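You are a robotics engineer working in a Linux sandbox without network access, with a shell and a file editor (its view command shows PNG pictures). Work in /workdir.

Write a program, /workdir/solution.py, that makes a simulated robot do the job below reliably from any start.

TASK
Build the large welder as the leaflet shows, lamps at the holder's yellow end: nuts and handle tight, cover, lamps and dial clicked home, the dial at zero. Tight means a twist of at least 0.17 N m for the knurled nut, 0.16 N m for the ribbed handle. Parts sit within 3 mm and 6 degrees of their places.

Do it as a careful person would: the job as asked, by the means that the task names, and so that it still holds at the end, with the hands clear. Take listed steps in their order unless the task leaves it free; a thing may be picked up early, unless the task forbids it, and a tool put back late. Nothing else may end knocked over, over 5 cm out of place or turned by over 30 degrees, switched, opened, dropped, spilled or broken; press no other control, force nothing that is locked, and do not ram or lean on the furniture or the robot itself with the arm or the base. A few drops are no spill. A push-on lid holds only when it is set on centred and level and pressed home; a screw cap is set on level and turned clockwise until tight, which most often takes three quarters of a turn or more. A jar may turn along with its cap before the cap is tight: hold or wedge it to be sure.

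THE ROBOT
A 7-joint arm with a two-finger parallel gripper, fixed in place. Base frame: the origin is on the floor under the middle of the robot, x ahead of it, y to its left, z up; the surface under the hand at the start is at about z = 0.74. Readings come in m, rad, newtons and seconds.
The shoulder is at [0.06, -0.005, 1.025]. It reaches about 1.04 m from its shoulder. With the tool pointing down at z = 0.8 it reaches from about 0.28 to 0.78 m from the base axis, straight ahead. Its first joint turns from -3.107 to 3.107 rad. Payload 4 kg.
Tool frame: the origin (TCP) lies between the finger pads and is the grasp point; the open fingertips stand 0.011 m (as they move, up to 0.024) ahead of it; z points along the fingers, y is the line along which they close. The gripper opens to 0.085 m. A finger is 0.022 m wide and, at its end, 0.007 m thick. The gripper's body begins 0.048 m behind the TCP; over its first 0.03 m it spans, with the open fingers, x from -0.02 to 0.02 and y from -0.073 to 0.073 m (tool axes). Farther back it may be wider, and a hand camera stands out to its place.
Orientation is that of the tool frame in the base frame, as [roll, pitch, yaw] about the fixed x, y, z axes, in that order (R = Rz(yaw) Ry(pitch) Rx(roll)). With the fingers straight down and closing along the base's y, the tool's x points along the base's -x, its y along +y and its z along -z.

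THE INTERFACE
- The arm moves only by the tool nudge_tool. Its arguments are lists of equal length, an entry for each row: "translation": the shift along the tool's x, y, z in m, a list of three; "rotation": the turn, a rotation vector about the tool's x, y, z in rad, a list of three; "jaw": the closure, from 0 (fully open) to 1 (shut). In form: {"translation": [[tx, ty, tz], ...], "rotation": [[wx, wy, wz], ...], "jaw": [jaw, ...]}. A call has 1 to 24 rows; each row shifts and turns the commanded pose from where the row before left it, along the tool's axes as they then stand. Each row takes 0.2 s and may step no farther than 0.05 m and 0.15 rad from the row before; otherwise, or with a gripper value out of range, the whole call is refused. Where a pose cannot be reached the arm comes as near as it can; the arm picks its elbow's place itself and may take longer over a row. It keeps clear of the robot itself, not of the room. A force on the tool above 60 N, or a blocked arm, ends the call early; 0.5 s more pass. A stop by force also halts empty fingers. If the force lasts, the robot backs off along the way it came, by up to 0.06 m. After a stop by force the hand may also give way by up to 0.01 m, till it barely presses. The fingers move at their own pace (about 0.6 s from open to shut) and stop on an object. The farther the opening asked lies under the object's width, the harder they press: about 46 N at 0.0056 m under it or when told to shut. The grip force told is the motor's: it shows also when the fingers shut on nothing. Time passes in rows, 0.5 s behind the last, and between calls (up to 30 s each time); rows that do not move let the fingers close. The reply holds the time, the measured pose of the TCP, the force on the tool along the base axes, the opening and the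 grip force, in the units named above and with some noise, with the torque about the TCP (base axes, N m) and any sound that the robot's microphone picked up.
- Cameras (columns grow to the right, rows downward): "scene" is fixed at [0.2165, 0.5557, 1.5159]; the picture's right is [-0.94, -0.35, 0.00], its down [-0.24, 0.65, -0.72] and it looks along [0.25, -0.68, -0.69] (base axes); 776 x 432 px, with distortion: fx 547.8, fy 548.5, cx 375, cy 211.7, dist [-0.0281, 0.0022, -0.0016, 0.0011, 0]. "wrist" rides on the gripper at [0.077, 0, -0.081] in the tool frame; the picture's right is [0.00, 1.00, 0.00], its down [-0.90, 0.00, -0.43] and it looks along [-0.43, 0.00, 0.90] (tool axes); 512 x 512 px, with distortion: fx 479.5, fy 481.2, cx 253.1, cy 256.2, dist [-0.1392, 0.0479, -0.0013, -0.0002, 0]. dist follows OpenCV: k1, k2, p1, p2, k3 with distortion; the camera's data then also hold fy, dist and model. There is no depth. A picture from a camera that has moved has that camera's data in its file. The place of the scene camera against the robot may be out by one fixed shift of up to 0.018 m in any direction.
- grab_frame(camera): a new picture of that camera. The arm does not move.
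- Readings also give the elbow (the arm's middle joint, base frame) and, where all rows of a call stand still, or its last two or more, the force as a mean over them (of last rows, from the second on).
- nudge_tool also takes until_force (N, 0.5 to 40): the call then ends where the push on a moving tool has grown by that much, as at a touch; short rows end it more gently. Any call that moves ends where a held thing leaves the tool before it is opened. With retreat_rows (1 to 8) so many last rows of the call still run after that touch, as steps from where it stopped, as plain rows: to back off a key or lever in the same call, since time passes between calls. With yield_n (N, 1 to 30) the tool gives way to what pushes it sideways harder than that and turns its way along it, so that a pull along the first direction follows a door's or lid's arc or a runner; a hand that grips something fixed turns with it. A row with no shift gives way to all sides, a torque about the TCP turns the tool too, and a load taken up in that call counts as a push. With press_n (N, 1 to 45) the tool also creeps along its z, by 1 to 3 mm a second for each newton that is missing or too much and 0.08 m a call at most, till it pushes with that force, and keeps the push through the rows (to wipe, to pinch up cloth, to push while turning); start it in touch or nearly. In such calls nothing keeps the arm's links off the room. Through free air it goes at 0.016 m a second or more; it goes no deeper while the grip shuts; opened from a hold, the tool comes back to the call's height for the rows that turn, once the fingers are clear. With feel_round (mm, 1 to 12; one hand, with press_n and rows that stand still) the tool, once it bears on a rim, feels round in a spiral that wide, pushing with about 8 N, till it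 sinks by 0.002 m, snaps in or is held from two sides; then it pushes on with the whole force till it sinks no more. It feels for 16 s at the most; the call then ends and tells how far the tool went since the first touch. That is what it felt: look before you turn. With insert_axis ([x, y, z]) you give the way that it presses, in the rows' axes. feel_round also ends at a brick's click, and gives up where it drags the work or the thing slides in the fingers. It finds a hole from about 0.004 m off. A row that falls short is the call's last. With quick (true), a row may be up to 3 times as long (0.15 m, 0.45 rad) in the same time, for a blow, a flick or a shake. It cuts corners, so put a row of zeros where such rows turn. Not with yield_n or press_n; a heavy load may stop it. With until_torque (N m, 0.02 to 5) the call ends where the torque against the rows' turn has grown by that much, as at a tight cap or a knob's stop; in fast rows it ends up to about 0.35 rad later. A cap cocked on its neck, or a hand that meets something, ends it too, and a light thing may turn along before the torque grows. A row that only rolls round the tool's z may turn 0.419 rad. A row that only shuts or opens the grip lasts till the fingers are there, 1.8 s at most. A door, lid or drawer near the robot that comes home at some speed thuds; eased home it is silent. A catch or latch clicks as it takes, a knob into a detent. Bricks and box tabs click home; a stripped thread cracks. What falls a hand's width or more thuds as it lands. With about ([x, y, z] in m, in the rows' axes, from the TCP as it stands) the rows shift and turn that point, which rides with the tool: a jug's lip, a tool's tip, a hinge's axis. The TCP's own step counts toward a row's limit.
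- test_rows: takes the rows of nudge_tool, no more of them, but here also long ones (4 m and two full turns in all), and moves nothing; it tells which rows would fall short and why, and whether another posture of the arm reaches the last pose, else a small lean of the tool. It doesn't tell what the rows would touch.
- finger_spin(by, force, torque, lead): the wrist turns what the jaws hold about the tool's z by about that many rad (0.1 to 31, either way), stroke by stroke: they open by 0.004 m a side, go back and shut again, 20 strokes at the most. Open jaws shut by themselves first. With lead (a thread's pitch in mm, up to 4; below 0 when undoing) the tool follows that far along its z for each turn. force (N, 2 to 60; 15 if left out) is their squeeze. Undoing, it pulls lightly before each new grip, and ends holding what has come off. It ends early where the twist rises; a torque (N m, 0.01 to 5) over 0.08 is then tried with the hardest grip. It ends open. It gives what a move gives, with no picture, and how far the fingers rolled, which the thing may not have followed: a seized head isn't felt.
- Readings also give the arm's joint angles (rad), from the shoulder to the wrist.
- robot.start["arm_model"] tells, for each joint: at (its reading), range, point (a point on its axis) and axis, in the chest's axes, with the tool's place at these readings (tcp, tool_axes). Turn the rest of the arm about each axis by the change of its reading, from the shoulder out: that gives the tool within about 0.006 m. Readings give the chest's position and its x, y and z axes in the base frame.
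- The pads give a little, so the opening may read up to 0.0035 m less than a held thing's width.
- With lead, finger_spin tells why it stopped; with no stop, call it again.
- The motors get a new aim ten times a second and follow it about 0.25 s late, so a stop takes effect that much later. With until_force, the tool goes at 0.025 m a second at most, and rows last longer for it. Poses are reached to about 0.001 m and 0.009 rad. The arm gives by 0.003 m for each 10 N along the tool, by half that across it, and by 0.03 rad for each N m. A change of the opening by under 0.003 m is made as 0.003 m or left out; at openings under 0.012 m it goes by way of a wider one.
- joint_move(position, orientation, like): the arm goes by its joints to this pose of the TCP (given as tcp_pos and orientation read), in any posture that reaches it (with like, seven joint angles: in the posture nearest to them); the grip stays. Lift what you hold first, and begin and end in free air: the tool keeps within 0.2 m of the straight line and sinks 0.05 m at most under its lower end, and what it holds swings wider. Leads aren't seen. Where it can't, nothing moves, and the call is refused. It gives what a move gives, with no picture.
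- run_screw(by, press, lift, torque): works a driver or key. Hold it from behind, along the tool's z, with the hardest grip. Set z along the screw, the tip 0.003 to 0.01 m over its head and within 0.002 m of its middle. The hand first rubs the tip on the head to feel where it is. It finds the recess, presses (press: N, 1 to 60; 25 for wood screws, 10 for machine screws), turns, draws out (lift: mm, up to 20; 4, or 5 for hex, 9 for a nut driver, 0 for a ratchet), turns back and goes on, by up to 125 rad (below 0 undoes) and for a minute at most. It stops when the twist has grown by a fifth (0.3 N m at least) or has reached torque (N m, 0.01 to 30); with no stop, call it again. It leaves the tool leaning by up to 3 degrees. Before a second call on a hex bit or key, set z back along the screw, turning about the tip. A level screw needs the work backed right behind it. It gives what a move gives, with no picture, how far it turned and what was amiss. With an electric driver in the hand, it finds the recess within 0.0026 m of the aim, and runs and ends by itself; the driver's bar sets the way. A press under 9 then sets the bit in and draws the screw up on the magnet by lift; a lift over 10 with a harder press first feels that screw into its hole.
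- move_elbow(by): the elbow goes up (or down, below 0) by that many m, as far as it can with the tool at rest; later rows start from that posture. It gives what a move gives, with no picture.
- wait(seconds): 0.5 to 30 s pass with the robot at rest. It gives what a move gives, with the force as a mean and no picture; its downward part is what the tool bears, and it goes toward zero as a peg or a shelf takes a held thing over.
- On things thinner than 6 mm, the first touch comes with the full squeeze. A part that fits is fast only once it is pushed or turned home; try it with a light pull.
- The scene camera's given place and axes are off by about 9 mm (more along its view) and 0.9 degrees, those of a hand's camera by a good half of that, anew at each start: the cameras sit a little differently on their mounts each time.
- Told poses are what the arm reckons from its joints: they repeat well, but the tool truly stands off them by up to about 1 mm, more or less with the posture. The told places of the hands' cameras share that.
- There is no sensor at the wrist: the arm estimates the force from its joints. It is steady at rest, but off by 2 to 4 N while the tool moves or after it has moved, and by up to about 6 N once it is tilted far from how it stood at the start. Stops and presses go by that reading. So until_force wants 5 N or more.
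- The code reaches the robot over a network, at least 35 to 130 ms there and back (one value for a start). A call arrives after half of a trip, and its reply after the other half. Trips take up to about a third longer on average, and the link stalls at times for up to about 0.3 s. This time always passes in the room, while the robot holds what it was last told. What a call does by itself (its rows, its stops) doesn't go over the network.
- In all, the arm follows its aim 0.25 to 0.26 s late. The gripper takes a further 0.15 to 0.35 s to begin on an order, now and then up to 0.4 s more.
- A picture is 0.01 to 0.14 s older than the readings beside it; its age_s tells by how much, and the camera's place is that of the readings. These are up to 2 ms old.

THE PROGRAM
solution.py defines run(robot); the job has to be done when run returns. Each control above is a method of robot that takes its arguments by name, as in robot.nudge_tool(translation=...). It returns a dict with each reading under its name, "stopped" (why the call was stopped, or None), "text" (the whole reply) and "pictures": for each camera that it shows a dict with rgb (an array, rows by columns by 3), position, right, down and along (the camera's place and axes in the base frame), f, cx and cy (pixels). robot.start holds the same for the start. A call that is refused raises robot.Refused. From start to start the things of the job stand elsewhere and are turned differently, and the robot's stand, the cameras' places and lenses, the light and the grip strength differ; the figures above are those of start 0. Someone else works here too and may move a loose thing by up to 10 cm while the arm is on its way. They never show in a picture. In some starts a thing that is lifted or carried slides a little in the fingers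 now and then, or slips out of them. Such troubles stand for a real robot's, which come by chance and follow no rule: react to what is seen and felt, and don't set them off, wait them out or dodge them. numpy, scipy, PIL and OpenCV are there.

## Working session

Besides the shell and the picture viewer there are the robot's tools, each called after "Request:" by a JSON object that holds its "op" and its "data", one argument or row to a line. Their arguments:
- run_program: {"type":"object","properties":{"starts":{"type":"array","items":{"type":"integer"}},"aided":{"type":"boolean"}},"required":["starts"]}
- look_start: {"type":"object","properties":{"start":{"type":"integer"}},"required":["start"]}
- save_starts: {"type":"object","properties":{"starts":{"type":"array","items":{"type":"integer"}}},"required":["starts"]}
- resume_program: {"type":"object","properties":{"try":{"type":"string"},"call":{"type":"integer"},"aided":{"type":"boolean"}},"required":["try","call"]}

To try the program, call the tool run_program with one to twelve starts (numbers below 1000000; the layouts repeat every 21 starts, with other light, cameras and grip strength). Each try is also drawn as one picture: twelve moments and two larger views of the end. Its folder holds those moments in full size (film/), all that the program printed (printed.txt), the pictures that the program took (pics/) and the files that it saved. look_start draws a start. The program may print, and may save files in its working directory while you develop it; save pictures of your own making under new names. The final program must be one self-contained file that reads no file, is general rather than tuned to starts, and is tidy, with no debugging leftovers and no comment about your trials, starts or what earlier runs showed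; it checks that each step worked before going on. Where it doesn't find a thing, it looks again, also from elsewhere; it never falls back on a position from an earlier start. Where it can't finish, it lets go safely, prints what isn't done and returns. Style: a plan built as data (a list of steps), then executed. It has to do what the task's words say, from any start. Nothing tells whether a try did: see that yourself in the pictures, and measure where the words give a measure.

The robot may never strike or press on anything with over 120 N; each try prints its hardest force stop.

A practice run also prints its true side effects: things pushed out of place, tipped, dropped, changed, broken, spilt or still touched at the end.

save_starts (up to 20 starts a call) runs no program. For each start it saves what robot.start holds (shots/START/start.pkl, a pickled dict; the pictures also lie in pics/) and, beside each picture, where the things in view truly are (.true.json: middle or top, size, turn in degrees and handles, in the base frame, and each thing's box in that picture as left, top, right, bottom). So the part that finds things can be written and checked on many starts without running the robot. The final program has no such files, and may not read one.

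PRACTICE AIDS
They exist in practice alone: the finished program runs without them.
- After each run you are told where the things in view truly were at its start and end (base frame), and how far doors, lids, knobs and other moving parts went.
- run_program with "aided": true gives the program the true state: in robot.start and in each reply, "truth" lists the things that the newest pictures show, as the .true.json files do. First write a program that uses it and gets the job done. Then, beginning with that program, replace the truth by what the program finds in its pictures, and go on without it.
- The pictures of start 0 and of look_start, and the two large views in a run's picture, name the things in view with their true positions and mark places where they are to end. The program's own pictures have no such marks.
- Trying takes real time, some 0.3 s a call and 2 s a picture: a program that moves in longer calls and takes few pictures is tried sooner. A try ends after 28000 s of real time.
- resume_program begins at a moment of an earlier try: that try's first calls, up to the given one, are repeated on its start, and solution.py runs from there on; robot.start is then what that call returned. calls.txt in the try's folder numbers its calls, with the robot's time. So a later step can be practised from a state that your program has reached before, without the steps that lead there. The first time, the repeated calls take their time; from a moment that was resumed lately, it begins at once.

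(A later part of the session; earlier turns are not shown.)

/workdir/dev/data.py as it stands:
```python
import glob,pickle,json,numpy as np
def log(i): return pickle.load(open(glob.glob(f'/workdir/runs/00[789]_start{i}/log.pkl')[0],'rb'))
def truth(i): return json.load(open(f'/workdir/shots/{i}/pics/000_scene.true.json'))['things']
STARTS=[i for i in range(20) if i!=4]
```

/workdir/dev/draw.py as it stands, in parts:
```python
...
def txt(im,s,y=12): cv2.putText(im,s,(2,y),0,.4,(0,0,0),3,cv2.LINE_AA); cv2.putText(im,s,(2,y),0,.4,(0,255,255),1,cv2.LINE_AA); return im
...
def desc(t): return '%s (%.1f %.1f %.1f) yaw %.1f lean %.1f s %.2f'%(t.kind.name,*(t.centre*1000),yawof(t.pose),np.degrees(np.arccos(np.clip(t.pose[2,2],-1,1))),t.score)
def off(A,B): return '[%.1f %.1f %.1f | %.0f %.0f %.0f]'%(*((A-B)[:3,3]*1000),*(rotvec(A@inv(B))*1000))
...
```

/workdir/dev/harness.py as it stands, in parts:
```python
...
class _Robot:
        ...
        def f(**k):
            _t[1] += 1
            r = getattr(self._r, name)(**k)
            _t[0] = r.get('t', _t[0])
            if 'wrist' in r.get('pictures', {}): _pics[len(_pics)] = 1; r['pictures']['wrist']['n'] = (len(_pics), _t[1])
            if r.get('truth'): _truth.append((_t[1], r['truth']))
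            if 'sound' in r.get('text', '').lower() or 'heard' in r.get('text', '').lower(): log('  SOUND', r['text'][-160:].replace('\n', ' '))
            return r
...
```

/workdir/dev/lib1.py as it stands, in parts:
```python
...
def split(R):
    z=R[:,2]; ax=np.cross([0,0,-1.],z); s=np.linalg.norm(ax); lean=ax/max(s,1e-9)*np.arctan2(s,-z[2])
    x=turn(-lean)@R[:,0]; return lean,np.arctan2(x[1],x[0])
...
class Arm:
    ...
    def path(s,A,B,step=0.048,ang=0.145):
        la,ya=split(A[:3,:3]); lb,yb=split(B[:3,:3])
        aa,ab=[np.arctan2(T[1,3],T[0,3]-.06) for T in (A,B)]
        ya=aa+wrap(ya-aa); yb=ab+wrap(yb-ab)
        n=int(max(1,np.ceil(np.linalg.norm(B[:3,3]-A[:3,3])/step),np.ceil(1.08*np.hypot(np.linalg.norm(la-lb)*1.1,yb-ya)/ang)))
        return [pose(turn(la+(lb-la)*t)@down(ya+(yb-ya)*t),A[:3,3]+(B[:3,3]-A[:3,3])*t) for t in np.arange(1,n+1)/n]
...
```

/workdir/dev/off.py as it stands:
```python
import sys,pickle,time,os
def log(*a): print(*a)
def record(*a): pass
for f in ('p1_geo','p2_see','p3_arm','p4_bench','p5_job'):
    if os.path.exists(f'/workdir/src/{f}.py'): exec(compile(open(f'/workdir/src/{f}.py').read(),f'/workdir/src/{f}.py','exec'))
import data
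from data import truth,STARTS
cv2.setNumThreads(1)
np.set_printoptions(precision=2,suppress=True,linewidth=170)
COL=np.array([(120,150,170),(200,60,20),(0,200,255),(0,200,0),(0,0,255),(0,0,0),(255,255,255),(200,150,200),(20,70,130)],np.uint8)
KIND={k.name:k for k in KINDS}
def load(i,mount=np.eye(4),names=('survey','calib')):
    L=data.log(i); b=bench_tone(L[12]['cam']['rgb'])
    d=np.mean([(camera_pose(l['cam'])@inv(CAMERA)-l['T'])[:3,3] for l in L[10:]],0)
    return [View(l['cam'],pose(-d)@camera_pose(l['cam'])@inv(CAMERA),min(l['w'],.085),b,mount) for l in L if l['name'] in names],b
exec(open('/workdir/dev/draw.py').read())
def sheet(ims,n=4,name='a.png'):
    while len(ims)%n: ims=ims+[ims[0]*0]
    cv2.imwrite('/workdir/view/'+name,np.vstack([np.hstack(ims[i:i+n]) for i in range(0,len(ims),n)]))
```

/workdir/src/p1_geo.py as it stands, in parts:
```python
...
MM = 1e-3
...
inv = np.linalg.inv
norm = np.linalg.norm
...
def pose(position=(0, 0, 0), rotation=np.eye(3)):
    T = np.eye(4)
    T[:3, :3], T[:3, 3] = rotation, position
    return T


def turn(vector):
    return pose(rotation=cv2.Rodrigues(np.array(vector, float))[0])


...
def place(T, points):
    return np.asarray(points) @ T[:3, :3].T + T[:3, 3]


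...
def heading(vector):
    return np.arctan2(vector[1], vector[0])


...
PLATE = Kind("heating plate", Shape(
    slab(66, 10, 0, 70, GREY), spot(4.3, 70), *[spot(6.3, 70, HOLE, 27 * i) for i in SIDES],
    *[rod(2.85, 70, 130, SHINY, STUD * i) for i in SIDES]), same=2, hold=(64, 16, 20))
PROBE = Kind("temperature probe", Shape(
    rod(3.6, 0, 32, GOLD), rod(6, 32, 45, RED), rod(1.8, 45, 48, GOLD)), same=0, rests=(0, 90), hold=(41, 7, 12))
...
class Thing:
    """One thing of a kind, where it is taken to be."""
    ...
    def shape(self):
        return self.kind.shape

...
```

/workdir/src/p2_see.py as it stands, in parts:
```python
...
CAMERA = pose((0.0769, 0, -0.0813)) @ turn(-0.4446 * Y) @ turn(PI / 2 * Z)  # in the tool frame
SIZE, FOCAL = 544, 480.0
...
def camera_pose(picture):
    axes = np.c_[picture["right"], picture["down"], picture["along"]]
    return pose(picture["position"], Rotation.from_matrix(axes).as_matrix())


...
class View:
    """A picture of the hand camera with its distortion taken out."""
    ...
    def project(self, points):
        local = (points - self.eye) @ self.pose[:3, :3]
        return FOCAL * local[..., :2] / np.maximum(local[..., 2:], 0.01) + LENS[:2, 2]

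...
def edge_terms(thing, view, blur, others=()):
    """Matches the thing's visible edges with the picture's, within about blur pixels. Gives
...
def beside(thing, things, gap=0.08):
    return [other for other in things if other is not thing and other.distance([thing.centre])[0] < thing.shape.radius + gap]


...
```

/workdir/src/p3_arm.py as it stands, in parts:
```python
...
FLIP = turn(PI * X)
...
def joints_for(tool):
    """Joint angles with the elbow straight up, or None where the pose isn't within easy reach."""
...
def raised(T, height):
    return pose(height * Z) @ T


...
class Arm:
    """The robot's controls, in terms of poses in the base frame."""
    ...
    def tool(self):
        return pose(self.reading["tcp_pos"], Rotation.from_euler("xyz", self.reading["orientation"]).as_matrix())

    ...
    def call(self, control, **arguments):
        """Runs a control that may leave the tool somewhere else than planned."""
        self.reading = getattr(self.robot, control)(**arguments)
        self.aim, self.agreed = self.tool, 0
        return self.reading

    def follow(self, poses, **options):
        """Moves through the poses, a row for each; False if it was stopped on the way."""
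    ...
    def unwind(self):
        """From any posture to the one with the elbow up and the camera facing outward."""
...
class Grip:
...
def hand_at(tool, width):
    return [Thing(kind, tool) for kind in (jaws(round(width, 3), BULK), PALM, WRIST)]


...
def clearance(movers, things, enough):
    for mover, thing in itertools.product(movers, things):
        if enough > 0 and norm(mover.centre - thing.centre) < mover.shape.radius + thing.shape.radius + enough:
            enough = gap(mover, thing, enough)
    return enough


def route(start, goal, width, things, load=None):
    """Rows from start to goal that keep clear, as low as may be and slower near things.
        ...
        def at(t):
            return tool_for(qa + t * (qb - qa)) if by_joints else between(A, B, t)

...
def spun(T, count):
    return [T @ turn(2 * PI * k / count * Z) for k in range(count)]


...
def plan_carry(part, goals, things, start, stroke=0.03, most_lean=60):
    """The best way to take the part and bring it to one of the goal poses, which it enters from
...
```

```bash
cd /workdir; for s in 0 3 7; do echo; cut -c1-420 runs/010_start$s/log.txt | grep -v stock; done; grep stock runs/010_start7/log.txt
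```

```text
  46   52 holder holder (600.2 -90.1 757.9) yaw -90.0 lean 0.0 s 0.86 mount [3.7 -2.3 -2.8 | -3 -10 -2] [ 0.6  0.  -0.9]
  46   52 == plate cpu 19 [-0.09, 0.64, 0.36, 1.38, -0.28, 1.19, -1.1]
  50   76   seen heating plate (661.3 95.9 804.3) yaw 89.0 lean 0.0 s 0.81 [-0.1 0.1 -0.7 | 0 0 1]
  52   77   last look heating plate (661.7 95.8 805.0) yaw 89.0 lean 0.0 s 0.75 [0.4 -0.1 0.0 | 0 0 -1] lean 0
  55   83   gripped 20.0 of 20.0, 46 N [0.3 0.0 -1.1 | -4 -1 -1] [ 0.4 -0.6  1.3]
  56   83   in hand [1.0 -0.5 0.1 | -0 -7 2] s 0.57
  59   87   in hand [0.2 -0.1 -0.1 | -0 -2 2] s 0.30
  59   87   base [0.3 0.3 0.0 | -0 0 1] arm [0.5 0.5 -0.8 | -4 3 -7]
  61   89   in hand [0.2 -0.0 -0.0 | -0 -3 -0] s 0.26
  61   89   base [0.0 0.2 0.0 | 0 0 1] arm [0.3 0.2 -1.1 | -3 4 -6]
  63   90   over [0.9 0.4 -0.7 | 0 3 -7] [-1.5 -0.1 -5.3]
  64   95 stop t: 94.7
tcp_pos: [0.6009, -0.0907, 0.8192]
orientation: [-3.139, -0.01, -1.574]
wrist_force: [0.2, 0.4, -1.7]
wrist_torque: [-0.08, 0.13, 0.03]
gripper_width: 0.02
gripper_force: 45.8
joint angles: [0.026, 0.803, 0.333, 1.449, -0.284, 0.935, -1.192]
elbow: [0.3638, 0.0022, 1.3162]
joints allow a tur [0.9 -0.4 4.0 | 5 -2 0]
  64   95   down: short 2.0 [0.9 -0.4 2.0 | 5 -2 0] [ 0.2  0.4 -1.7] stopped in row 19: the force on the tool changed by as much as was asked; the commanded pose now lies on the row's line, as far along as the tool got
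  71  102   check heating plate (600.7 -90.4 812.4) yaw 89.9 lean 0.3 s 0.27 [-0.0 -0.6 1.5 | -2 -5 -3] from release [-0.5 -0.2 -0.5 | -0 -0 -4]
  71  102 == probe cpu 20 [-0.18, 0.72, 0.34, 1.15, -0.37, 1.4, -1.05]
  75  107   seen temperature probe (662.8 188.7 764.6) yaw 0.0 lean 0.0 s 0.49 [0.2 0.5 0.6 | 0 0 0]
  77  109   last look temperature probe (662.4 189.3 764.0) yaw 0.0 lean 0.0 s 0.44 [-0.5 0.6 0.0 | 0 0 0] lean 0
  80  114   gripped 12.4 of 12.0, 45 N [0.4 0.3 0.7 | 2 7 -4] [-0.2 -0.8  0.1]
  81  114   in hand [0.7 -0.4 0.7 | 4 2 -0] s 0.62
  84  120   in hand [0.2 -0.3 0.6 | 6 3 -0] s 0.32
  84  120   base [0.8 0.1 0.0 | -0 -0 5] arm [0.3 0.3 0.2 | 3 3 -2]
  86  122   in hand [0.1 -0.2 0.2 | 1 1 -0] s 0.26
  86  122   base [0.8 -0.2 0.0 | -0 -0 6] arm [0.0 -0.2 -0.2 | 3 7 -1]
  88  123   over [-0.3 -0.1 -0.1 | 4 5 -1] [ 0.2 -0.7  0.4]
  89  128 stop t: 127.6
tcp_pos: [0.6029, -0.0898, 0.8453]
orientation: [3.126, -0.005, -2.623]
wrist_force: [-1.3, 0.0, 2.1]
wrist_torque: [0.01, -0.1, -0.07]
gripper_width: 0.0124
gripper_force: 45.5
joint angles: [0.126, 0.81, 0.543, 1.4, -0.45, 1.07, -2.121]
elbow: [0.3649, 0.032, 1.3118]
joints allow a turn a [-0.3 0.1 5.7 | 5 4 0]
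  89  128   down: short 3.7 [-0.3 0.1 3.7 | 5 4 0] [-1.3  0.   2.1] stopped in row 20: the force on the tool changed by as much as was asked; the commanded pose now lies on the row's line, as far along as the tool got
  91  145   felt: short 3.1 [-0.3 1.5 3.1 | 2 -5 -25] [-0.4 -4.1  7.5] t: 144.8
tcp_pos: [0.6029, -0.0884, 0.8447]
orientation: [3.133, 0.002, -2.648]
wrist_force: [-0.4, -4.1, 7.5]
mean force: [-1.63, 0.36, 8.7]
wrist_torque: [0.06, 0.09, -0.06]
gripper_width: 0.0124
gripper_force: 46.3
joint angles: [0.138, 0.806, 0.555, 1.415, -0.461, 1.054, -2.136]
elbow: [0.364, 0.0359, 1.313]
joints allow a turn about the tool's z of: [1.222, -6.283]
the tool went since the first touch: [-0.0002, 0.0013, -0.0006]
chest position: [-0.0, -0.0002, 1.0248]
chest axes: [[1.0, 0.0, 0.0002], [0.0, 1.0, 0.0001], [-0.0002, -0.0001, 1.0]]
  98  153   base [-0.3 0.8 0.0 | -0 -0 2]
  98  153   check temperature probe (600.4 -89.7 812.1) yaw -91.5 lean 0.6 s 0.13 [-0.0 0.1 4.2 | 5 2 -27] from release [-1.0 -0.7 1.1 | 0 0 -0]
  98  153 == first heater cpu 21 [-0.14, 0.74, 0.25, 1.3, -0.34, 1.2, -1.06]
  99  156 stop t: 156.1
tcp_pos: [0.757, 0.1407, 0.8495]
orientation: [3.135, -0.435, -0.494]
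wrist_force: [-0.5, 0.4, 0.3]
mean force: [-0.42, 0.39, -0.57]
wrist_torque: [-0.07, 0.01, -0.1]
gripper_width: 0.0596
gripper_force: 0.1
joint angles: [0.463, 0.941, 0.279, 1.121, 0.131, 0.806, -0.901]
elbow: [0.3677, 0. [-6.4 7.4 -6.9 | -1 11 27]
  99  156 END cpu 22

  46   53 holder holder (550.8 -189.7 758.1) yaw -90.0 lean 0.0 s 0.84 mount [-4.1 -5.3 -9.2 | 1 -3 -1] [ 0.7  0.3 -1. ]
  46   53 == plate cpu 20 [-0.32, 0.71, 0.42, 1.25, -0.33, 1.27, -0.84]
  50   77   seen heating plate (586.0 25.4 804.4) yaw 90.0 lean 0.0 s 0.81 [0.2 -0.2 -0.6 | 0 0 -1]
  52   78   last look heating plate (585.5 25.4 805.0) yaw 90.1 lean 0.0 s 0.73 [-0.5 0.0 0.0 | 0 0 2] lean 0
  55   84   gripped 20.1 of 20.0, 47 N [-0.8 -0.7 -1.1 | -0 1 0] [ 1.7 -2.3 -2.5]
  56   84   in hand [0.1 0.9 0.0 | 0 -2 -1] s 0.57
  59   88   in hand [0.3 0.0 -0.0 | 0 -4 -0] s 0.24
  59   88   base [0.1 0.4 0.0 | -0 -0 2] arm [-0.7 -0.4 -0.9 | 1 -1 1]
  61   90   in hand [0.1 -0.0 -0.1 | 0 -2 -0] s 0.21
  61   90   base [-0.1 0.1 0.0 | -0 -0 2] arm [-0.8 -0.9 -0.6 | 5 -1 -1]
  63   91   over [-0.9 -0.5 -0.9 | 7 -1 -2] [ 0.7 -1.7 -4.5]
  64   96   down: short 2.1 [-0.4 -1.0 2.1 | 4 -2 -2] [ 1.2 -0.8  0.8] None
  71  104   check heating plate (550.9 -190.5 812.3) yaw 89.9 lean 0.3 s 0.28 [-0.6 -0.2 1.3 | -2 -4 -2] from release [0.5 -0.0 -0.8 | -0 -0 -2]
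  71  104 == probe cpu 20 [-0.33, 0.71, 0.43, 1.18, -0.41, 1.42, -0.8]
  75  110   seen temperature probe (356.3 -44.8 764.6) yaw 0.0 lean 0.0 s 0.50 [0.2 0.7 0.6 | 0 0 0]
  77  111   last look temperature probe (356.0 -44.3 764.0) yaw 0.0 lean 0.0 s 0.43 [-0.3 0.5 0.0 | 0 0 0] lean 0
  80  116   gripped 12.1 of 12.0, 47 N [-1.0 -0.5 0.2 | -3 0 -4] [-1.1 -1.9  2.4]
  81  116   in hand [-0.4 -0.8 0.2 | -8 -4 0] s 0.60
  84  122   in hand [0.0 -0.5 0.6 | -6 -4 0] s 0.27
  84  122   base [0.6 -0.1 0.0 | 0 -0 5] arm [-1.2 -0.7 0.3 | -3 -1 1]
  86  124   in hand [0.2 -0.5 0.8 | -0 -0 -0] s 0.20
  86  124   base [0.5 -0.0 0.0 | 0 0 5] arm [-0.8 -0.7 -0.1 | -0 0 2]
  88  125   over [-0.3 -0.3 -0.4 | -0 0 2] [-0.4 -1.8 -2. ]
  89  129 stop t: 129.3
tcp_pos: [0.551, -0.1905, 0.8448]
orientation: [3.138, 0.019, -2.36]
wrist_force: [-1.6, -1.3, -0.3]
wrist_torque: [0.32, -0.24, 0.06]
gripper_width: 0.0121
gripper_force: 47.0
joint angles: [-0.278, 0.71, 0.176, 1.511, -0.166, 0.929, -1.848]
elbow: [0.323, -0.081, 1.343]
joints allow a tur [-0.6 -0.3 5.6 | 0 1 2]
  89  129   down: short 3.6 [-0.6 -0.3 3.6 | 0 1 2] [-1.6 -1.3 -0.3] stopped in row 19: the force on the tool changed by as much as was asked; the commanded pose now lies on the row's line, as far along as the tool got
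  91  147   felt: short 3.6 [-1.8 0.3 3.6 | -4 -7 -15] [ 0.5 -4.8  5.1] t: 146.6
tcp_pos: [0.5498, -0.1899, 0.8448]
orientation: [-3.137, 0.021, -2.377]
wrist_force: [0.5, -4.8, 5.1]
mean force: [-1.57, -1.23, 6.94]
wrist_torque: [0.4, -0.09, 0.12]
gripper_width: 0.0121
gripper_force: 47.1
joint angles: [-0.257, 0.707, 0.208, 1.529, -0.192, 0.915, -1.847]
elbow: [0.3241, -0.0749, 1.3441]
joints allow a turn about the tool's z of: [1.92, -5.934]
the tool went since the first touch: [-0.0013, 0.0005, -0.0003]
chest position: [-0.0003, -0.0001, 1.0247]
chest axes: [[1.0, 0.0, 0.0001], [0.0, 1.0, 0.0], [-0.0001, 0.0, 1.0]]
  98  154   base [0.4 -0.1 0.0 | 0 -0 5]
  98  154   check temperature probe (550.4 -190.4 811.9) yaw -76.0 lean 0.5 s 0.14 [-0.2 -0.7 3.8 | 5 -6 -19] from release [0.5 -0.0 0.2 | 0 -0 0]
  98  154 == first heater cpu 21 [-0.29, 0.63, 0.22, 1.49, -0.22, 1.03, -1.79]
  99  159 stop t: 158.6
tcp_pos: [0.4243, 0.3, 0.8537]
orientation: [3.136, -0.434, -1.031]
wrist_force: [-0.2, -1.0, -1.4]
mean force: [-0.31, -1.09, -1.76]
wrist_torque: [0.14, -0.04, 0.06]
gripper_width: 0.06
gripper_force: 0.1
joint angles: [0.948, 0.71, 0.01, 1.587, 0.447, 1.072, -2.234]
elbow: [0.2249, 0.220 [-8.1 1.3 -2.7 | 7 10 14]
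  99  159 END cpu 21

  46   54 holder holder (550.3 -239.7 757.7) yaw -89.8 lean 0.0 s 0.84 mount [-5.9 0.8 -5.5 | 6 -9 -5] [-1.  -0.3 -0.9]
  46   54 == plate cpu 20 [-0.25, 0.76, 0.58, 1.2, -0.45, 1.33, -0.78]
  52   82   seen heating plate (536.4 -7.9 804.1) yaw 101.0 lean 0.0 s 0.79 [-0.2 0.1 -0.9 | 0 0 2]
  52   82   seen cartridge heater (482.6 27.4 773.6) yaw 0.0 lean 0.0 s 0.66 [-0.3 0.2 1.6 | 0 0 0]
  54   84   last look heating plate (536.3 -8.1 805.0) yaw 101.0 lean 0.0 s 0.75 [-0.2 -0.1 0.0 | 0 0 1] lean 0
  57   89   gripped 19.9 of 20.0, 40 N [-0.2 0.4 -0.4 | 0 -2 -0] [1.  0.3 0. ]
  58   89   in hand [0.0 -0.1 -0.1 | 0 1 -0] s 0.58
  61   94   in hand [-0.3 -0.1 -0.3 | -0 1 1] s 0.28
  61   94   base [0.1 0.2 0.0 | 0 -0 1] arm [-0.4 0.6 -0.8 | -2 0 1]
  63   96   in hand [0.1 0.1 -0.7 | -0 -2 1] s 0.27
  63   96   base [0.4 0.1 0.0 | 0 -0 2] arm [-0.2 0.1 0.1 | -4 -1 1]
  65   97   over [-0.0 -0.2 -1.0 | -2 -0 2] [ 0.7  0.7 -3.5]
  66  101 stop t: 101.1
tcp_pos: [0.5506, -0.2398, 0.8234]
orientation: [-3.14, 0.0, -1.567]
wrist_force: [2.1, 0.5, -1.7]
wrist_torque: [0.1, 0.23, -0.23]
gripper_width: 0.0199
gripper_force: 40.1
joint angles: [-0.45, 0.78, 0.012, 1.443, -0.012, 0.918, -1.1]
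elbow: [0.324, -0.1339, 1.3241]
joints allow a turn ab [0.2 -0.8 6.6 | -0 -0 1]
  66  101   down: short 4.6 [0.2 -0.8 4.6 | -0 -0 1] [ 2.1  0.5 -1.7] stopped in row 18: the force on the tool changed by as much as was asked; the commanded pose now lies on the row's line, as far along as the tool got
  68  118   felt: short 4.6 [1.7 0.6 4.6 | -17 31 -10] [-7.8 -2.4  6.3] t: 118.4
tcp_pos: [0.5521, -0.2384, 0.8234]
orientation: [3.112, -0.017, -1.578]
wrist_force: [-7.8, -2.4, 6.3]
mean force: [-1.19, -0.63, 2.76]
wrist_torque: [0.01, 0.42, 0.24]
gripper_width: 0.0199
gripper_force: 39.7
joint angles: [-0.407, 0.794, 0.054, 1.414, -0.012, 0.955, -1.126]
elbow: [0.3339, -0.1239, 1.3199]
joints allow a turn about the tool's z of: [2.618, -4.887]
the tool went since the first touch: [0.0015, 0.0012, 0.0001]
chest position: [-0.0003, 0.0001, 1.0247]
chest axes: [[1.0, 0.0, 0.0003], [0.0, 1.0, 0.0], [-0.0003, 0.0, 1.0]]
  75  126   check heating plate (549.7 -239.2 812.7) yaw 90.0 lean 2.0 s 0.28 [-0.6 2.6 2.1 | 31 17 -3] from release [-2.4 -0.1 -2.6 | -0 0 5]
  75  126 == probe cpu 20 [-0.59, 0.76, 0.05, 1.04, -0.18, 1.43, -0.91]
  79  132   seen temperature probe (447.6 74.6 765.4) yaw 0.0 lean 0.0 s 0.50 [0.2 0.5 1.4 | 0 0 0]
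  79  132   seen cartridge heater (483.1 27.8 773.9) yaw 0.0 lean 0.0 s 0.68 [0.5 0.5 1.9 | 0 0 0]
  81  134   last look temperature probe (447.4 75.4 764.0) yaw 0.0 lean 0.0 s 0.39 [-0.2 0.8 0.0 | 0 0 0] lean 0
  84  139   gripped 12.4 of 12.0, 40 N [3.5 2.4 -2.4 | 6 -13 8] [ 2.8 -3.1  0.8]
  85  139   in hand [0.1 -0.0 0.1 | -5 -1 -0] s 0.19
  86  141 END cpu 21
  46   54 stock holder (550.3 -239.7 757.7) yaw -89.8 lean 0.0 s 0.84; mounting flange (368.6 -433.0 747.5) yaw 94.7 lean 0.0 s 0.86; heat shield (421.2 184.5 747.2) yaw 8.2 lean 0.0 s 0.85; rack (675.1 -40.3 752.2) yaw -90.0 lean 0.0 s 0.84; handle (663.3 -604.8 756.4) yaw -158.1 lean 90.0 s 0.84; heating plate (536.6 -8.1 805.0) yaw 100.8 lean 0.0 s 0.73; cover (561.7 -459.8 760.0) yaw -119.9 lean 0.0 s 0.71; leaflet (860.2 -246.8 868.8) yaw 1.5 lean 29.0 s 0.71; knurled nut (369.9 -625.3 746.3) yaw 0.0 lean 0.0 s 0.79; knurled nut (557.5 -606.8 746.3) yaw 0.0 lean 0.0 s 0.79; cooler (489.3 -630.6 747.5) yaw -153.0 lean 0.0 s 0.76; white lamp (687.1 -219.2 747.7) yaw -172.0 lean 90.0 s 0.73; short spacer (591.7 68.4 747.0) yaw 0.0 lean 0.0 s 0.71; red lamp (635.0 -113.9 747.7) yaw 157.8 lean 90.0 s 0.68; dial (678.8 -479.9 748.0) yaw -111.1 lean 0.0 s 0.67; ceramic spacer (625.4 -220.7 752.0) yaw 0.0 lean 0.0 s 0.66; ceramic spacer (742.8 21.2 752.0) yaw 0.0 lean 0.0 s 0.65; short spacer (740.2 -185.0 747.0) yaw 0.0 lean 0.0 s 0.64; temperature probe (447.5 74.0 764.0) yaw 0.0 lean 0.0 s 0.61; cartridge heater (482.9 27.2 772.0) yaw 0.0 lean 0.0 s 0.61; cartridge heater (484.6 -88.4 772.0) yaw 0.0 lean 0.0 s 0.60; thermostat (725.0 -413.2 759.5) yaw 41.6 lean 0.0 s 0.55
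```

```bash
cd /workdir/dev && export OMP_NUM_THREADS=1 OPENBLAS_NUM_THREADS=1 && cat >> off.py <<'E'
import glob,json
class Run:
    def __init__(s,name):
        s.d='/workdir/runs/'+name; s.rec=pickle.load(open(s.d+'/rec.pkl','rb'))
        s.files=[f for f in sorted(glob.glob(s.d+'/pics/*_wrist.png'),key=lambda f:int(os.path.basename(f).split('_')[0])) if '/000_' not in f]
        s.at={r['n'][1]:i for i,r in enumerate(s.rec)}
    def view(s,call,mount=None):
        r=s.rec[s.at[call]]; f=s.files[r['n'][0]-1]; p=json.load(open(f[:-3]+'json')); p['rgb']=cv2.imread(f)[:,:,::-1].copy()
        return View(p,r['tool'],r['width'],r['tone'],(r['mount'] if r['things'] else s.rec[-1]['mount']) if mount is None else mount)
    def things(s,call,k=0):
        r=s.rec[min(s.at[call]+k,len(s.rec)-1)]; T=[Thing(KIND[n],P,sc,lo) for n,P,sc,lo in r['things']]
        if r['load']: n,P,_,_=r['load'][0]; T.append(Thing(KIND[n],s.rec[s.at[call]]['tool']@P))
        return T
    def calls(s,a=0,b=9999): return [c for c in s.at if a<=c<=b]
E
cat > v.py <<'E'
# v.py run:call[:k] ... [-z zoom] [-c cx,cy,half] [-n cols] [-r raw]
from off import *
import argparse
a=argparse.ArgumentParser(); a.add_argument('items',nargs='+'); a.add_argument('-s',type=int,default=400); a.add_argument('-c',default='272,300,230'); a.add_argument('-n',type=int,default=3); a.add_argument('-r',action='store_true'); a.add_argument('-k',default=None)
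a=a.parse_args(); cx,cy,h=map(int,a.c.split(',')); ims=[]; R={}
for it in a.items:
    name,calls=it.split(':'); r=R.setdefault(name,Run(name.replace('_','_start')))
    if '-' in calls: cs=r.calls(*map(int,calls.split('-')))
    else: cs=[int(c) for c in calls.split(',')]
    for c in cs:
        v=r.view(c); T=r.things(c,1)
        if a.k:
            t=min([t for t in T if a.k in t.kind.name],key=lambda t:norm(v.project(t.centre)-272)); cx,cy=v.project(t.centre); h=1.4*t.shape.radius*FOCAL/norm(t.centre-v.eye)
        k=a.s/2/h; im=cv2.warpAffine(v.rgb[:,:,::-1],np.array([[k,0,a.s/2-k*cx],[0,k,a.s/2-k*cy]]),(a.s,a.s),flags=cv2.INTER_CUBIC); im=(255*(im/255.)**.7).astype(np.uint8)
        if not a.r:
            for t in T:
                for p in (v.project(edge_terms(t,v,1,[o for o in beside(t,T) if o is not t])[0])-(cx,cy))*k+a.s/2: cv2.circle(im,(int(p[0]*16),int(p[1]*16)),9,(255,0,255),-1,cv2.LINE_AA,4)
        ims.append(txt(im,f'{name}:{c}'))
sheet(ims,min(a.n,len(ims)))
E
python3 v.py 010_0:56,61,81,86,96,98
```

```text
(no output)
```

View /workdir/view/a.png

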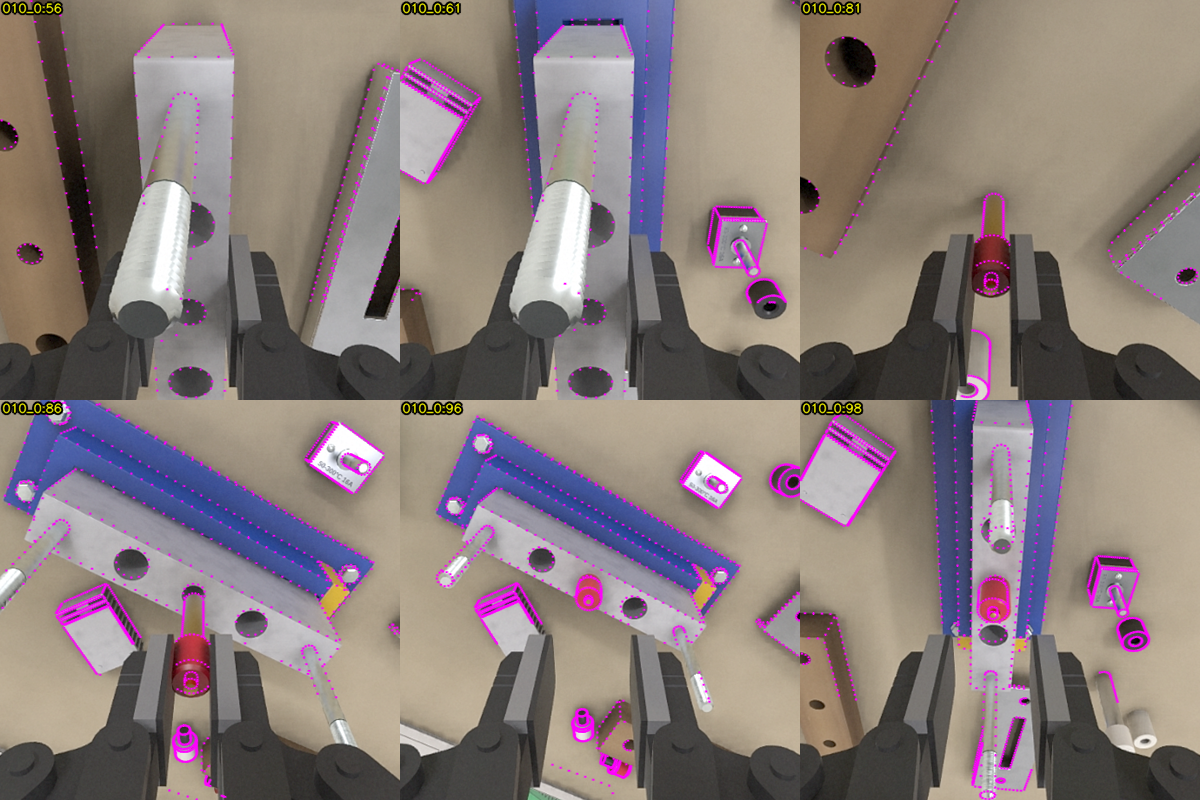

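```bash
cd /workdir/dev && export OMP_NUM_THREADS=1 OPENBLAS_NUM_THREADS=1 && python3 v.py 010_0:81,86,96,98 010_3:73,75,77,81 -k probe -r -s 280 -n 4; cat > t10.py <<'E'
from off import *
r=Run('010_start7'); T=r.things(85); load=T.pop(); tool=r.rec[-1]['tool']; load=Thing(load.kind,inv(tool)@load.pose)
print([desc(t) for t in T if t.kind is PLATE])
for h in np.arange(0,.16,.02):
    t=raised(tool,h); print(h,clearance(hand_at(t,.012)+[Thing(load.kind,t@load.pose)],T,.05),joints_for(t))
plate=[t for t in T if t.kind is PLATE][0]
g=raised(plate.pose,.038+.032+.015); g=g@turn(heading((inv(g)@tool@load.pose)[:,0])*Z)@inv(load.pose)
for a in np.arange(-1.5,1.6,.5):
  for h in np.arange(0,.16,.04):
    t=raised(g,h)@turn(a*Z); print('%.1f %.2f %.3f'%(a,h,clearance(hand_at(t,.012)+[Thing(load.kind,t@load.pose)],T,.05)),end=' | ')
  print()
E
python3 t10.py
```

```text
['heating plate (549.7 -239.2 810.6) yaw 90.0 lean 2.0 s 1.00']
0.0 0.03216830873351554 [ 0.2   0.59  0.    2.02 -0.    0.52 -1.49]
0.02 0.037848707088822695 [ 0.2   0.54  0.    2.   -0.    0.58 -1.49]
0.04 0.04022771998823993 [ 0.2   0.5   0.    1.98 -0.    0.64 -1.49]
0.06 0.0476540573861163 [ 0.2   0.46  0.    1.96 -0.    0.7  -1.49]
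0.08 0.05 [ 0.2   0.42  0.    1.94 -0.    0.77 -1.49]
0.1 0.05 [ 0.2   0.39  0.    1.91 -0.    0.83 -1.49]
0.12 0.05 [ 0.2   0.36  0.    1.88 -0.    0.89 -1.49]
0.14 0.05 [ 0.2   0.33  0.    1.85 -0.    0.95 -1.49]
-1.5 0.00 0.015 | -1.5 0.04 0.045 | -1.5 0.08 0.050 | -1.5 0.12 0.050 | 
-1.0 0.00 0.015 | -1.0 0.04 0.045 | -1.0 0.08 0.050 | -1.0 0.12 0.050 | 
-0.5 0.00 0.015 | -0.5 0.04 0.046 | -0.5 0.08 0.050 | -0.5 0.12 0.050 | 
0.0 0.00 0.015 | 0.0 0.04 0.048 | 0.0 0.08 0.050 | 0.0 0.12 0.050 | 
0.5 0.00 0.015 | 0.5 0.04 0.050 | 0.5 0.08 0.050 | 0.5 0.12 0.050 | 
1.0 0.00 0.015 | 1.0 0.04 0.046 | 1.0 0.08 0.050 | 1.0 0.12 0.050 | 
1.5 0.00 0.015 | 1.5 0.04 0.045 | 1.5 0.08 0.050 | 1.5 0.12 0.050 | 
```

View /workdir/view/a.png

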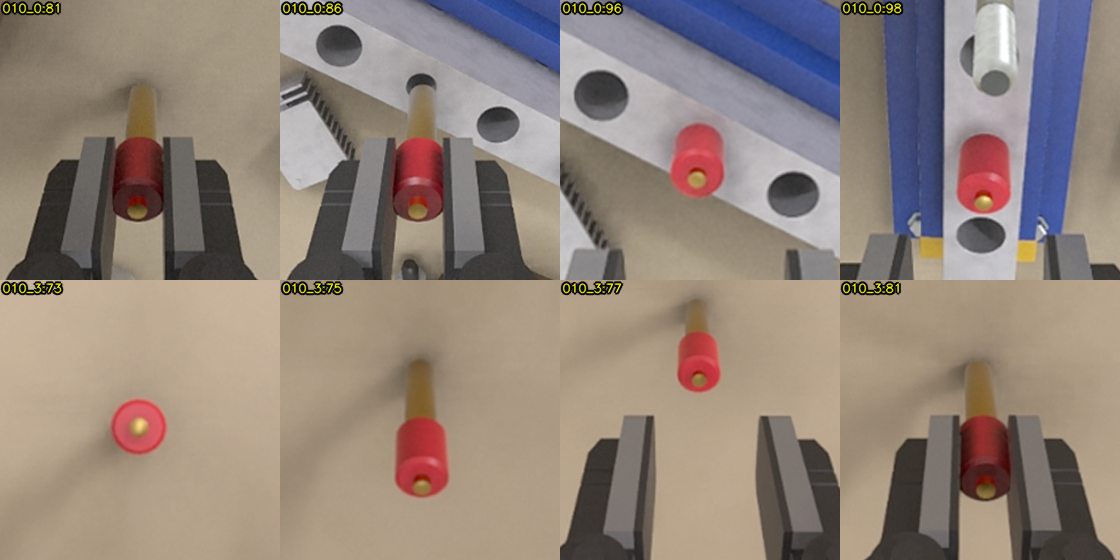

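```bash
cd /workdir/dev && export OMP_NUM_THREADS=1 OPENBLAS_NUM_THREADS=1 && cat > t10.py <<'E'
from off import *
r=Run('010_start7'); T0=r.things(81); part=[t for t in T0 if t.kind is PROBE][0]
T=r.things(85); load=T.pop(); tool=r.rec[-1]['tool']; load=Thing(load.kind,inv(tool)@load.pose)
plate=[t for t in T if t.kind is PLATE][0]
tl,grip,goal=plan_carry(part,spun(plate.pose@pose(.038*Z),24),T,r.rec[r.at[79]]['tool'],.042,60)
g=raised(goal,.047)@inv(load.pose); print(joints_for(tl),joints_for(g),off(tl,tool))
print(route(raised(tl,.03),g,.012,T,load) is None)
for rise in (0,.03,.06,.1,.15,.2,.26):
    top=g[2,3]; print(rise,[joints_for(raised(S,top+rise-S[2,3])) for S in (tl,g)], [clearance(hand_at(t,.012)+[Thing(load.kind,t@load.pose)],T,.05) for t in [raised(g,rise)]])
E
python3 t10.py; tail -5 ../runs/010_start7/calls.txt
```

```text
[ 0.19  0.58  0.    2.01  0.    0.55 -1.5 ] None [-3.3 -3.3 2.6 | -5 14 -9]
True
0 [array([ 0.19,  0.41,  0.  ,  1.92,  0.  ,  0.82, -1.5 ]), None] [np.float64(0.01496996454391758)]
0.03 [array([ 0.19,  0.36,  0.  ,  1.88,  0.  ,  0.91, -1.5 ]), None] [np.float64(0.03383580543795353)]
0.06 [array([ 0.19,  0.31,  0.  ,  1.83,  0.  ,  1.  , -1.5 ]), None] [0.05]
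0.1 [array([ 0.19,  0.27,  0.  ,  1.75,  0.  ,  1.13, -1.5 ]), None] [0.05]
0.15 [array([ 0.19,  0.22,  0.  ,  1.63,  0.  ,  1.28, -1.5 ]), None] [0.05]
0.2 [array([ 0.19,  0.2 ,  0.  ,  1.5 ,  0.  ,  1.44, -1.5 ]), None] [0.05]
0.26 [array([ 0.19,  0.19,  0.  ,  1.32,  0.  ,  1.63, -1.5 ]), None] [0.05]
82 135.2 s nudge_tool
83 137.4 s nudge_tool
84 139.2 s nudge_tool
85 139.3 s grab_frame
86 141.1 s nudge_tool
```

```bash
cd /workdir && cat > dev/e6.py <<'E'
def log(*a): print(*a,file=open('log.txt','a'))
def run(robot):
    A=Arm(robot); A.unwind()
    def cam():
        return camera_pose(robot.grab_frame(camera='wrist')['pictures']['wrist'])@inv(CAMERA)
    G=pose((.58,-.2,.93))@turn(0*Z)@FLIP
    A.follow(route(A.aim,G,.085,[])+[G]*4); A.follow([G]*3)
    d=np.mean([(cam()-A.tool)[:3,3] for _ in range(1)],0)
    def err(): return off(pose(-d)@cam(),A.aim)
    for ax in (1,0):
        s=''
        for k in list(range(1,9))+list(range(7,-4,-1)):
            A.follow([pose(np.eye(3)[ax]*k*.00025)@G]); s+=' %.2f'%((pose(-d)@cam()-G)[ax,3]*1000)
        log('steps',ax,s); A.follow([G]*2)
    for v in ((0,5,0),(0,-5,0),(5,0,0),(-5,0,0),(0,0,5),(0,0,-5),(0,2,0),(0,-2,0),(2,0,0),(-2,0,0),(0,20,0),(0,-20,0),(20,0,0),(-20,0,0)):
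        A.follow([pose(np.array(v)*MM)@G]*2+[G]*2); e=err(); A.follow([G]*5); log('from',v,e,err(),np.round(A.reading['joint angles'],3).tolist())
    for k in range(1,10):
        A.follow([raised(G,-.002*k)]); log('down',k,err(),A.force)
    for amp in (1.5,1,.6):
        A.follow([pose(np.array(v)*MM*amp)@G for v in ((2,2,0),(-1.5,-1.5,0),(1,1,0),(-.7,-.7,0),(.4,.4,0),(0,0,0),(0,0,0))]); log('dither',amp,err())
    for v in (.03,-.03,.01,-.01):
        A.follow([G@turn(v*Z)]*2+[G]*2); log('yaw',v,err())
    A.call('joint_move',position=G[:3,3].tolist(),orientation=Rotation.from_matrix(G[:3,:3]).as_euler('xyz').tolist(),like=joints_for(G).tolist()); A.aim=G; log('jm',err())
    for v in ((0,20,0),(0,-20,0),(20,0,0),(-20,0,0)):
        A.follow([pose(np.array(v)*MM)@G]*2+[G]*3); log('from',v,err())
E
(cat src/p1_geo.py src/p2_see.py src/p3_arm.py dev/draw.py dev/e6.py) > solution.py
```

```text
(no output)
```

Request:
{"op": "run_program", "data": {
  "starts": [3],
  "aided": true
}}

```text
start 3: the program ran to its end; ended at 115 s after 180 calls; force stops 0; side effects: none; picture: runs/011_start3/film.png
truly, at the start (base frame, m): large heating plate middle [0.585, 0.025, 0.805], turned -90.0 degrees; cartridge heater middle [0.465, -0.164, 0.772], turned 46.0 degrees; cartridge heater middle [0.449, 0.268, 0.772], turned 16.0 degrees; temperature probe middle [0.355, -0.045, 0.764], turned -162.0 degrees; ceramic spacer middle [0.745, 0.006, 0.752], turned -49.0 degrees; short spacer middle [0.574, 0.18, 0.747], turned -78.0 degrees; ceramic spacer middle [0.52, -0.049, 0.752], turned 161.0 degrees; short spacer middle [0.365, -0.184, 0.747], turned -130.0 degrees; heat shield middle [0.465, 0.054, 0.747], turned 158.0 degrees; mounting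 flange middle [0.465, -0.374, 0.747], turned -158.0 degrees; long-spindle thermostat middle [0.615, -0.472, 0.759], turned 35.0 degrees; finned cooler middle [0.46, -0.238, 0.748], turned -170.0 degrees; knurled nut middle [0.442, -0.457, 0.746], turned -81.0 degrees; knurled nut middle [0.66, -0.542, 0.746], turned -84.0 degrees; large welder cover middle [0.692, -0.351, 0.76], turned -71.0 degrees; red panel lamp middle [0.753, -0.039, 0.748], turned -42.0 degrees
truly, at the end (base frame, m): large heating plate middle [0.585, 0.025, 0.805], turned -90.0 degrees; cartridge heater middle [0.465, -0.164, 0.772], turned 46.0 degrees; cartridge heater middle [0.449, 0.268, 0.772], turned 16.0 degrees; temperature probe middle [0.355, -0.045, 0.764], turned -162.0 degrees; ceramic spacer middle [0.745, 0.006, 0.752], turned -49.0 degrees; short spacer middle [0.574, 0.18, 0.747], turned -78.0 degrees; ceramic spacer middle [0.52, -0.049, 0.752], turned 161.0 degrees; short spacer middle [0.365, -0.184, 0.747], turned -130.0 degrees; heat shield middle [0.465, 0.054, 0.747], turned 158.0 degrees; mounting flange middle [0.465, -0.374, 0.747], turned -158.0 degrees; long-spindle thermostat middle [0.615, -0.472, 0.759], turned 35.0 degrees; finned cooler middle [0.46, -0.238, 0.748], turned -170.0 degrees; knurled nut middle [0.442, -0.457, 0.746], turned -81.0 degrees; knurled nut middle [0.66, -0.542, 0.746], turned -84.0 degrees; large welder cover middle [0.692, -0.351, 0.76], turned -71.0 degrees; red panel lamp middle [0.753, -0.039, 0.748], turned -42.0 degrees
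```

```bash
cd /workdir && cat runs/011_start3/log.txt
```

```text
steps 1  -0.20 0.89 0.80 0.80 1.46 2.08 1.98 1.98 2.08 1.98 1.30 1.40 1.39 1.40 0.12 0.20 -0.18 -1.08 -0.99
steps 0  0.58 0.58 0.58 0.58 1.53 1.56 1.56 1.56 1.56 1.56 1.56 1.56 0.51 0.48 0.48 0.48 0.48 -0.29 -0.31
from (0, 5, 0) [0.5 0.2 0.1 | 1 1 0] [0.5 0.2 0.2 | 0 1 0] [-0.401, 0.681, -0.061, 1.257, 0.042, 1.206, 0.34]
from (0, -5, 0) [0.1 -0.4 0.2 | 0 1 0] [0.1 -0.4 0.1 | 0 1 0] [-0.403, 0.681, -0.061, 1.257, 0.042, 1.204, 0.342]
from (5, 0, 0) [-0.2 -0.2 0.6 | 0 0 0] [-0.1 0.0 0.2 | 0 1 0] [-0.403, 0.681, -0.061, 1.258, 0.042, 1.204, 0.34]
from (-5, 0, 0) [-0.2 -0.1 0.1 | 1 1 0] [-0.2 -0.1 0.3 | 0 1 0] [-0.403, 0.681, -0.061, 1.258, 0.042, 1.204, 0.34]
from (0, 0, 5) [-0.0 -0.1 0.2 | 1 1 0] [-0.0 -0.1 0.3 | 0 1 0] [-0.403, 0.681, -0.061, 1.258, 0.042, 1.204, 0.34]
from (0, 0, -5) [0.1 -0.1 0.6 | 0 1 0] [-0.0 -0.1 0.3 | 0 1 0] [-0.403, 0.681, -0.061, 1.258, 0.042, 1.204, 0.342]
from (0, 2, 0) [0.1 0.0 0.4 | 1 1 0] [0.1 0.0 0.4 | 0 1 0] [-0.401, 0.681, -0.061, 1.257, 0.042, 1.206, 0.34]
from (0, -2, 0) [0.0 -0.1 0.6 | 0 1 0] [-0.0 -0.2 0.5 | 0 1 0] [-0.403, 0.681, -0.061, 1.257, 0.04, 1.206, 0.342]
from (2, 0, 0) [0.6 0.0 0.6 | 0 1 0] [0.6 0.0 0.5 | 0 1 0] [-0.401, 0.682, -0.061, 1.255, 0.04, 1.206, 0.34]
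from (-2, 0, 0) [0.4 0.4 -0.1 | 0 1 1] [0.4 0.3 0.1 | 0 1 1] [-0.401, 0.681, -0.059, 1.258, 0.04, 1.204, 0.34]
from (0, 20, 0) [0.3 -0.1 -0.2 | 1 2 1] [0.4 -0.0 0.0 | 0 1 1] [-0.401, 0.681, -0.059, 1.258, 0.04, 1.204, 0.342]
from (0, -20, 0) [0.2 -0.3 0.6 | 0 1 1] [0.3 -0.4 0.5 | 0 1 0] [-0.401, 0.681, -0.058, 1.257, 0.04, 1.206, 0.342]
from (20, 0, 0) [-0.0 -0.0 0.2 | 0 -0 1] [-0.1 -0.0 0.1 | 0 1 1] [-0.4, 0.681, -0.058, 1.258, 0.038, 1.204, 0.342]
from (-20, 0, 0) [-0.3 0.0 0.2 | 0 1 1] [-0.5 0.1 0.5 | 0 1 0] [-0.415, 0.681, -0.084, 1.26, 0.058, 1.204, 0.33]
down 1 [0.2 -0.1 0.1 | 0 1 1] [-0.9 -0.6 -0.4]
down 2 [0.2 0.2 0.1 | 1 1 1] [-0.3 -0.3  1.4]
down 3 [0.3 0.1 -0.2 | 1 1 1] [0.7 0.  0.2]
down 4 [0.0 0.0 -0.2 | 1 2 0] [-0.8 -0.8 -0.2]
down 5 [-0.0 -0.0 0.7 | 0 1 1] [-0.4 -1.3 -0.1]
down 6 [0.0 -0.1 0.2 | 1 2 1] [ 0.  -0.9  0.1]
down 7 [0.1 0.0 0.3 | 1 1 1] [ 0.  -1.   1.2]
down 8 [0.1 0.0 0.4 | 1 1 1] [-0.1 -0.5  0.2]
down 9 [-0.0 -0.2 0.0 | 0 1 0] [-0.9 -0.4 -0.7]
dither 1.5 [0.3 -0.5 -0.3 | 0 1 0]
dither 1 [0.0 0.4 0.6 | 0 1 0]
dither 0.6 [-0.0 -0.2 0.2 | 0 1 1]
yaw 0.03 [-0.1 -0.3 0.0 | 0 1 -3]
yaw -0.03 [-0.1 -0.3 0.0 | 0 1 3]
yaw 0.01 [-0.1 -0.3 0.2 | -0 1 3]
yaw -0.01 [-0.0 -0.0 0.2 | 0 1 3]
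jm [-0.0 -0.1 0.3 | 0 1 4]
from (0, 20, 0) [0.2 0.0 0.3 | 0 2 4]
from (0, -20, 0) [0.2 -0.2 0.2 | 0 1 3]
from (20, 0, 0) [0.6 0.3 0.2 | 0 1 3]
from (-20, 0, 0) [0.2 -0.0 0.0 | 0 1 3]
```

```bash
cd /workdir/dev && export OMP_NUM_THREADS=1 OPENBLAS_NUM_THREADS=1 && cat > t11.py <<'E'
from off import *
fs=sorted(glob.glob('/workdir/runs/011_start3/pics/*_wrist.png'))[1:]
def ld(f):
    p=json.load(open(f[:-3]+'json')); return cv2.imread(f,0).astype(np.float32),camera_pose(p)
a,Ta=ld(fs[0]); R=np.s_[130:330,150:360]
Ms=pickle.load(open('mounts2.pkl','rb'))
def shift(f):
    b,Tb=ld(f); w=np.eye(2,3,dtype=np.float32)
    _,w=cv2.findTransformECC(a[R].copy(),b[R].copy(),w,cv2.MOTION_EUCLIDEAN,(3,50,1e-6),None,3)
    c=np.array([105,100,1.]); d=w@c-c[:2]
    P=Ta[:3,3]+Ta[:3,2]*(.765-Ta[2,3])/Ta[2,2]; q=place(inv(Tb),P); dist=q[2]
    return -d*dist/480*1000, -q[:2]*1000
S=[shift(f) for f in fs[1:39]]
print('y image',np.array([s[0][0] for s in S[:19]])); print('y told ',np.array([s[1][0] for s in S[:19]]))
print('x image',np.array([s[0][1] for s in S[19:]])); print('x told ',np.array([s[1][1] for s in S[19:]]))
S=[shift(f) for f in fs[40:68:2]]
for k in (0,1): print('from image',np.array([s[0][k] for s in S])); print('from told ',np.array([s[1][k] for s in S]))
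E
python3 t11.py
```

```text
y image [ 0.04 -0.77 -0.7  -0.71 -1.63 -1.92 -1.84 -1.83 -1.86 -1.84 -1.18 -1.11 -1.12 -1.1  -0.27 -0.4  -0.08  0.72  0.66]
y told  [ 0.01 -1.11 -1.03 -1.04 -1.63 -2.26 -2.15 -2.15 -2.26 -2.15 -1.5  -1.61 -1.59 -1.6  -0.35 -0.42 -0.05  0.86  0.77]
x image [-0.5  -0.49 -0.5  -0.49 -1.36 -1.38 -1.37 -1.37 -1.37 -1.37 -1.36 -1.37 -0.49 -0.49 -0.49 -0.49 -0.49  0.39  0.37]
x told  [-0.6  -0.6  -0.6  -0.6  -1.4  -1.45 -1.41 -1.45 -1.45 -1.45 -1.45 -1.45 -0.52 -0.52 -0.52 -0.48 -0.52  0.16  0.18]
from image [-0.19  0.2  -0.04  0.07  0.07  0.15  0.01  0.17  0.02 -0.29 -0.13  0.14 -0.24 -0.19]
from told  [-0.45  0.17 -0.23 -0.12 -0.11 -0.12 -0.22 -0.03 -0.23 -0.53 -0.21  0.17 -0.21 -0.31]
from image [-0.46 -0.27  0.02  0.16 -0.02 -0.1  -0.11  0.02 -0.54 -0.46 -0.44 -0.24 -0.04  0.42]
from told  [-0.57 -0.25 -0.02  0.11 -0.07 -0.06 -0.12  0.01 -0.53 -0.49 -0.5  -0.3  -0.11  0.43]
```

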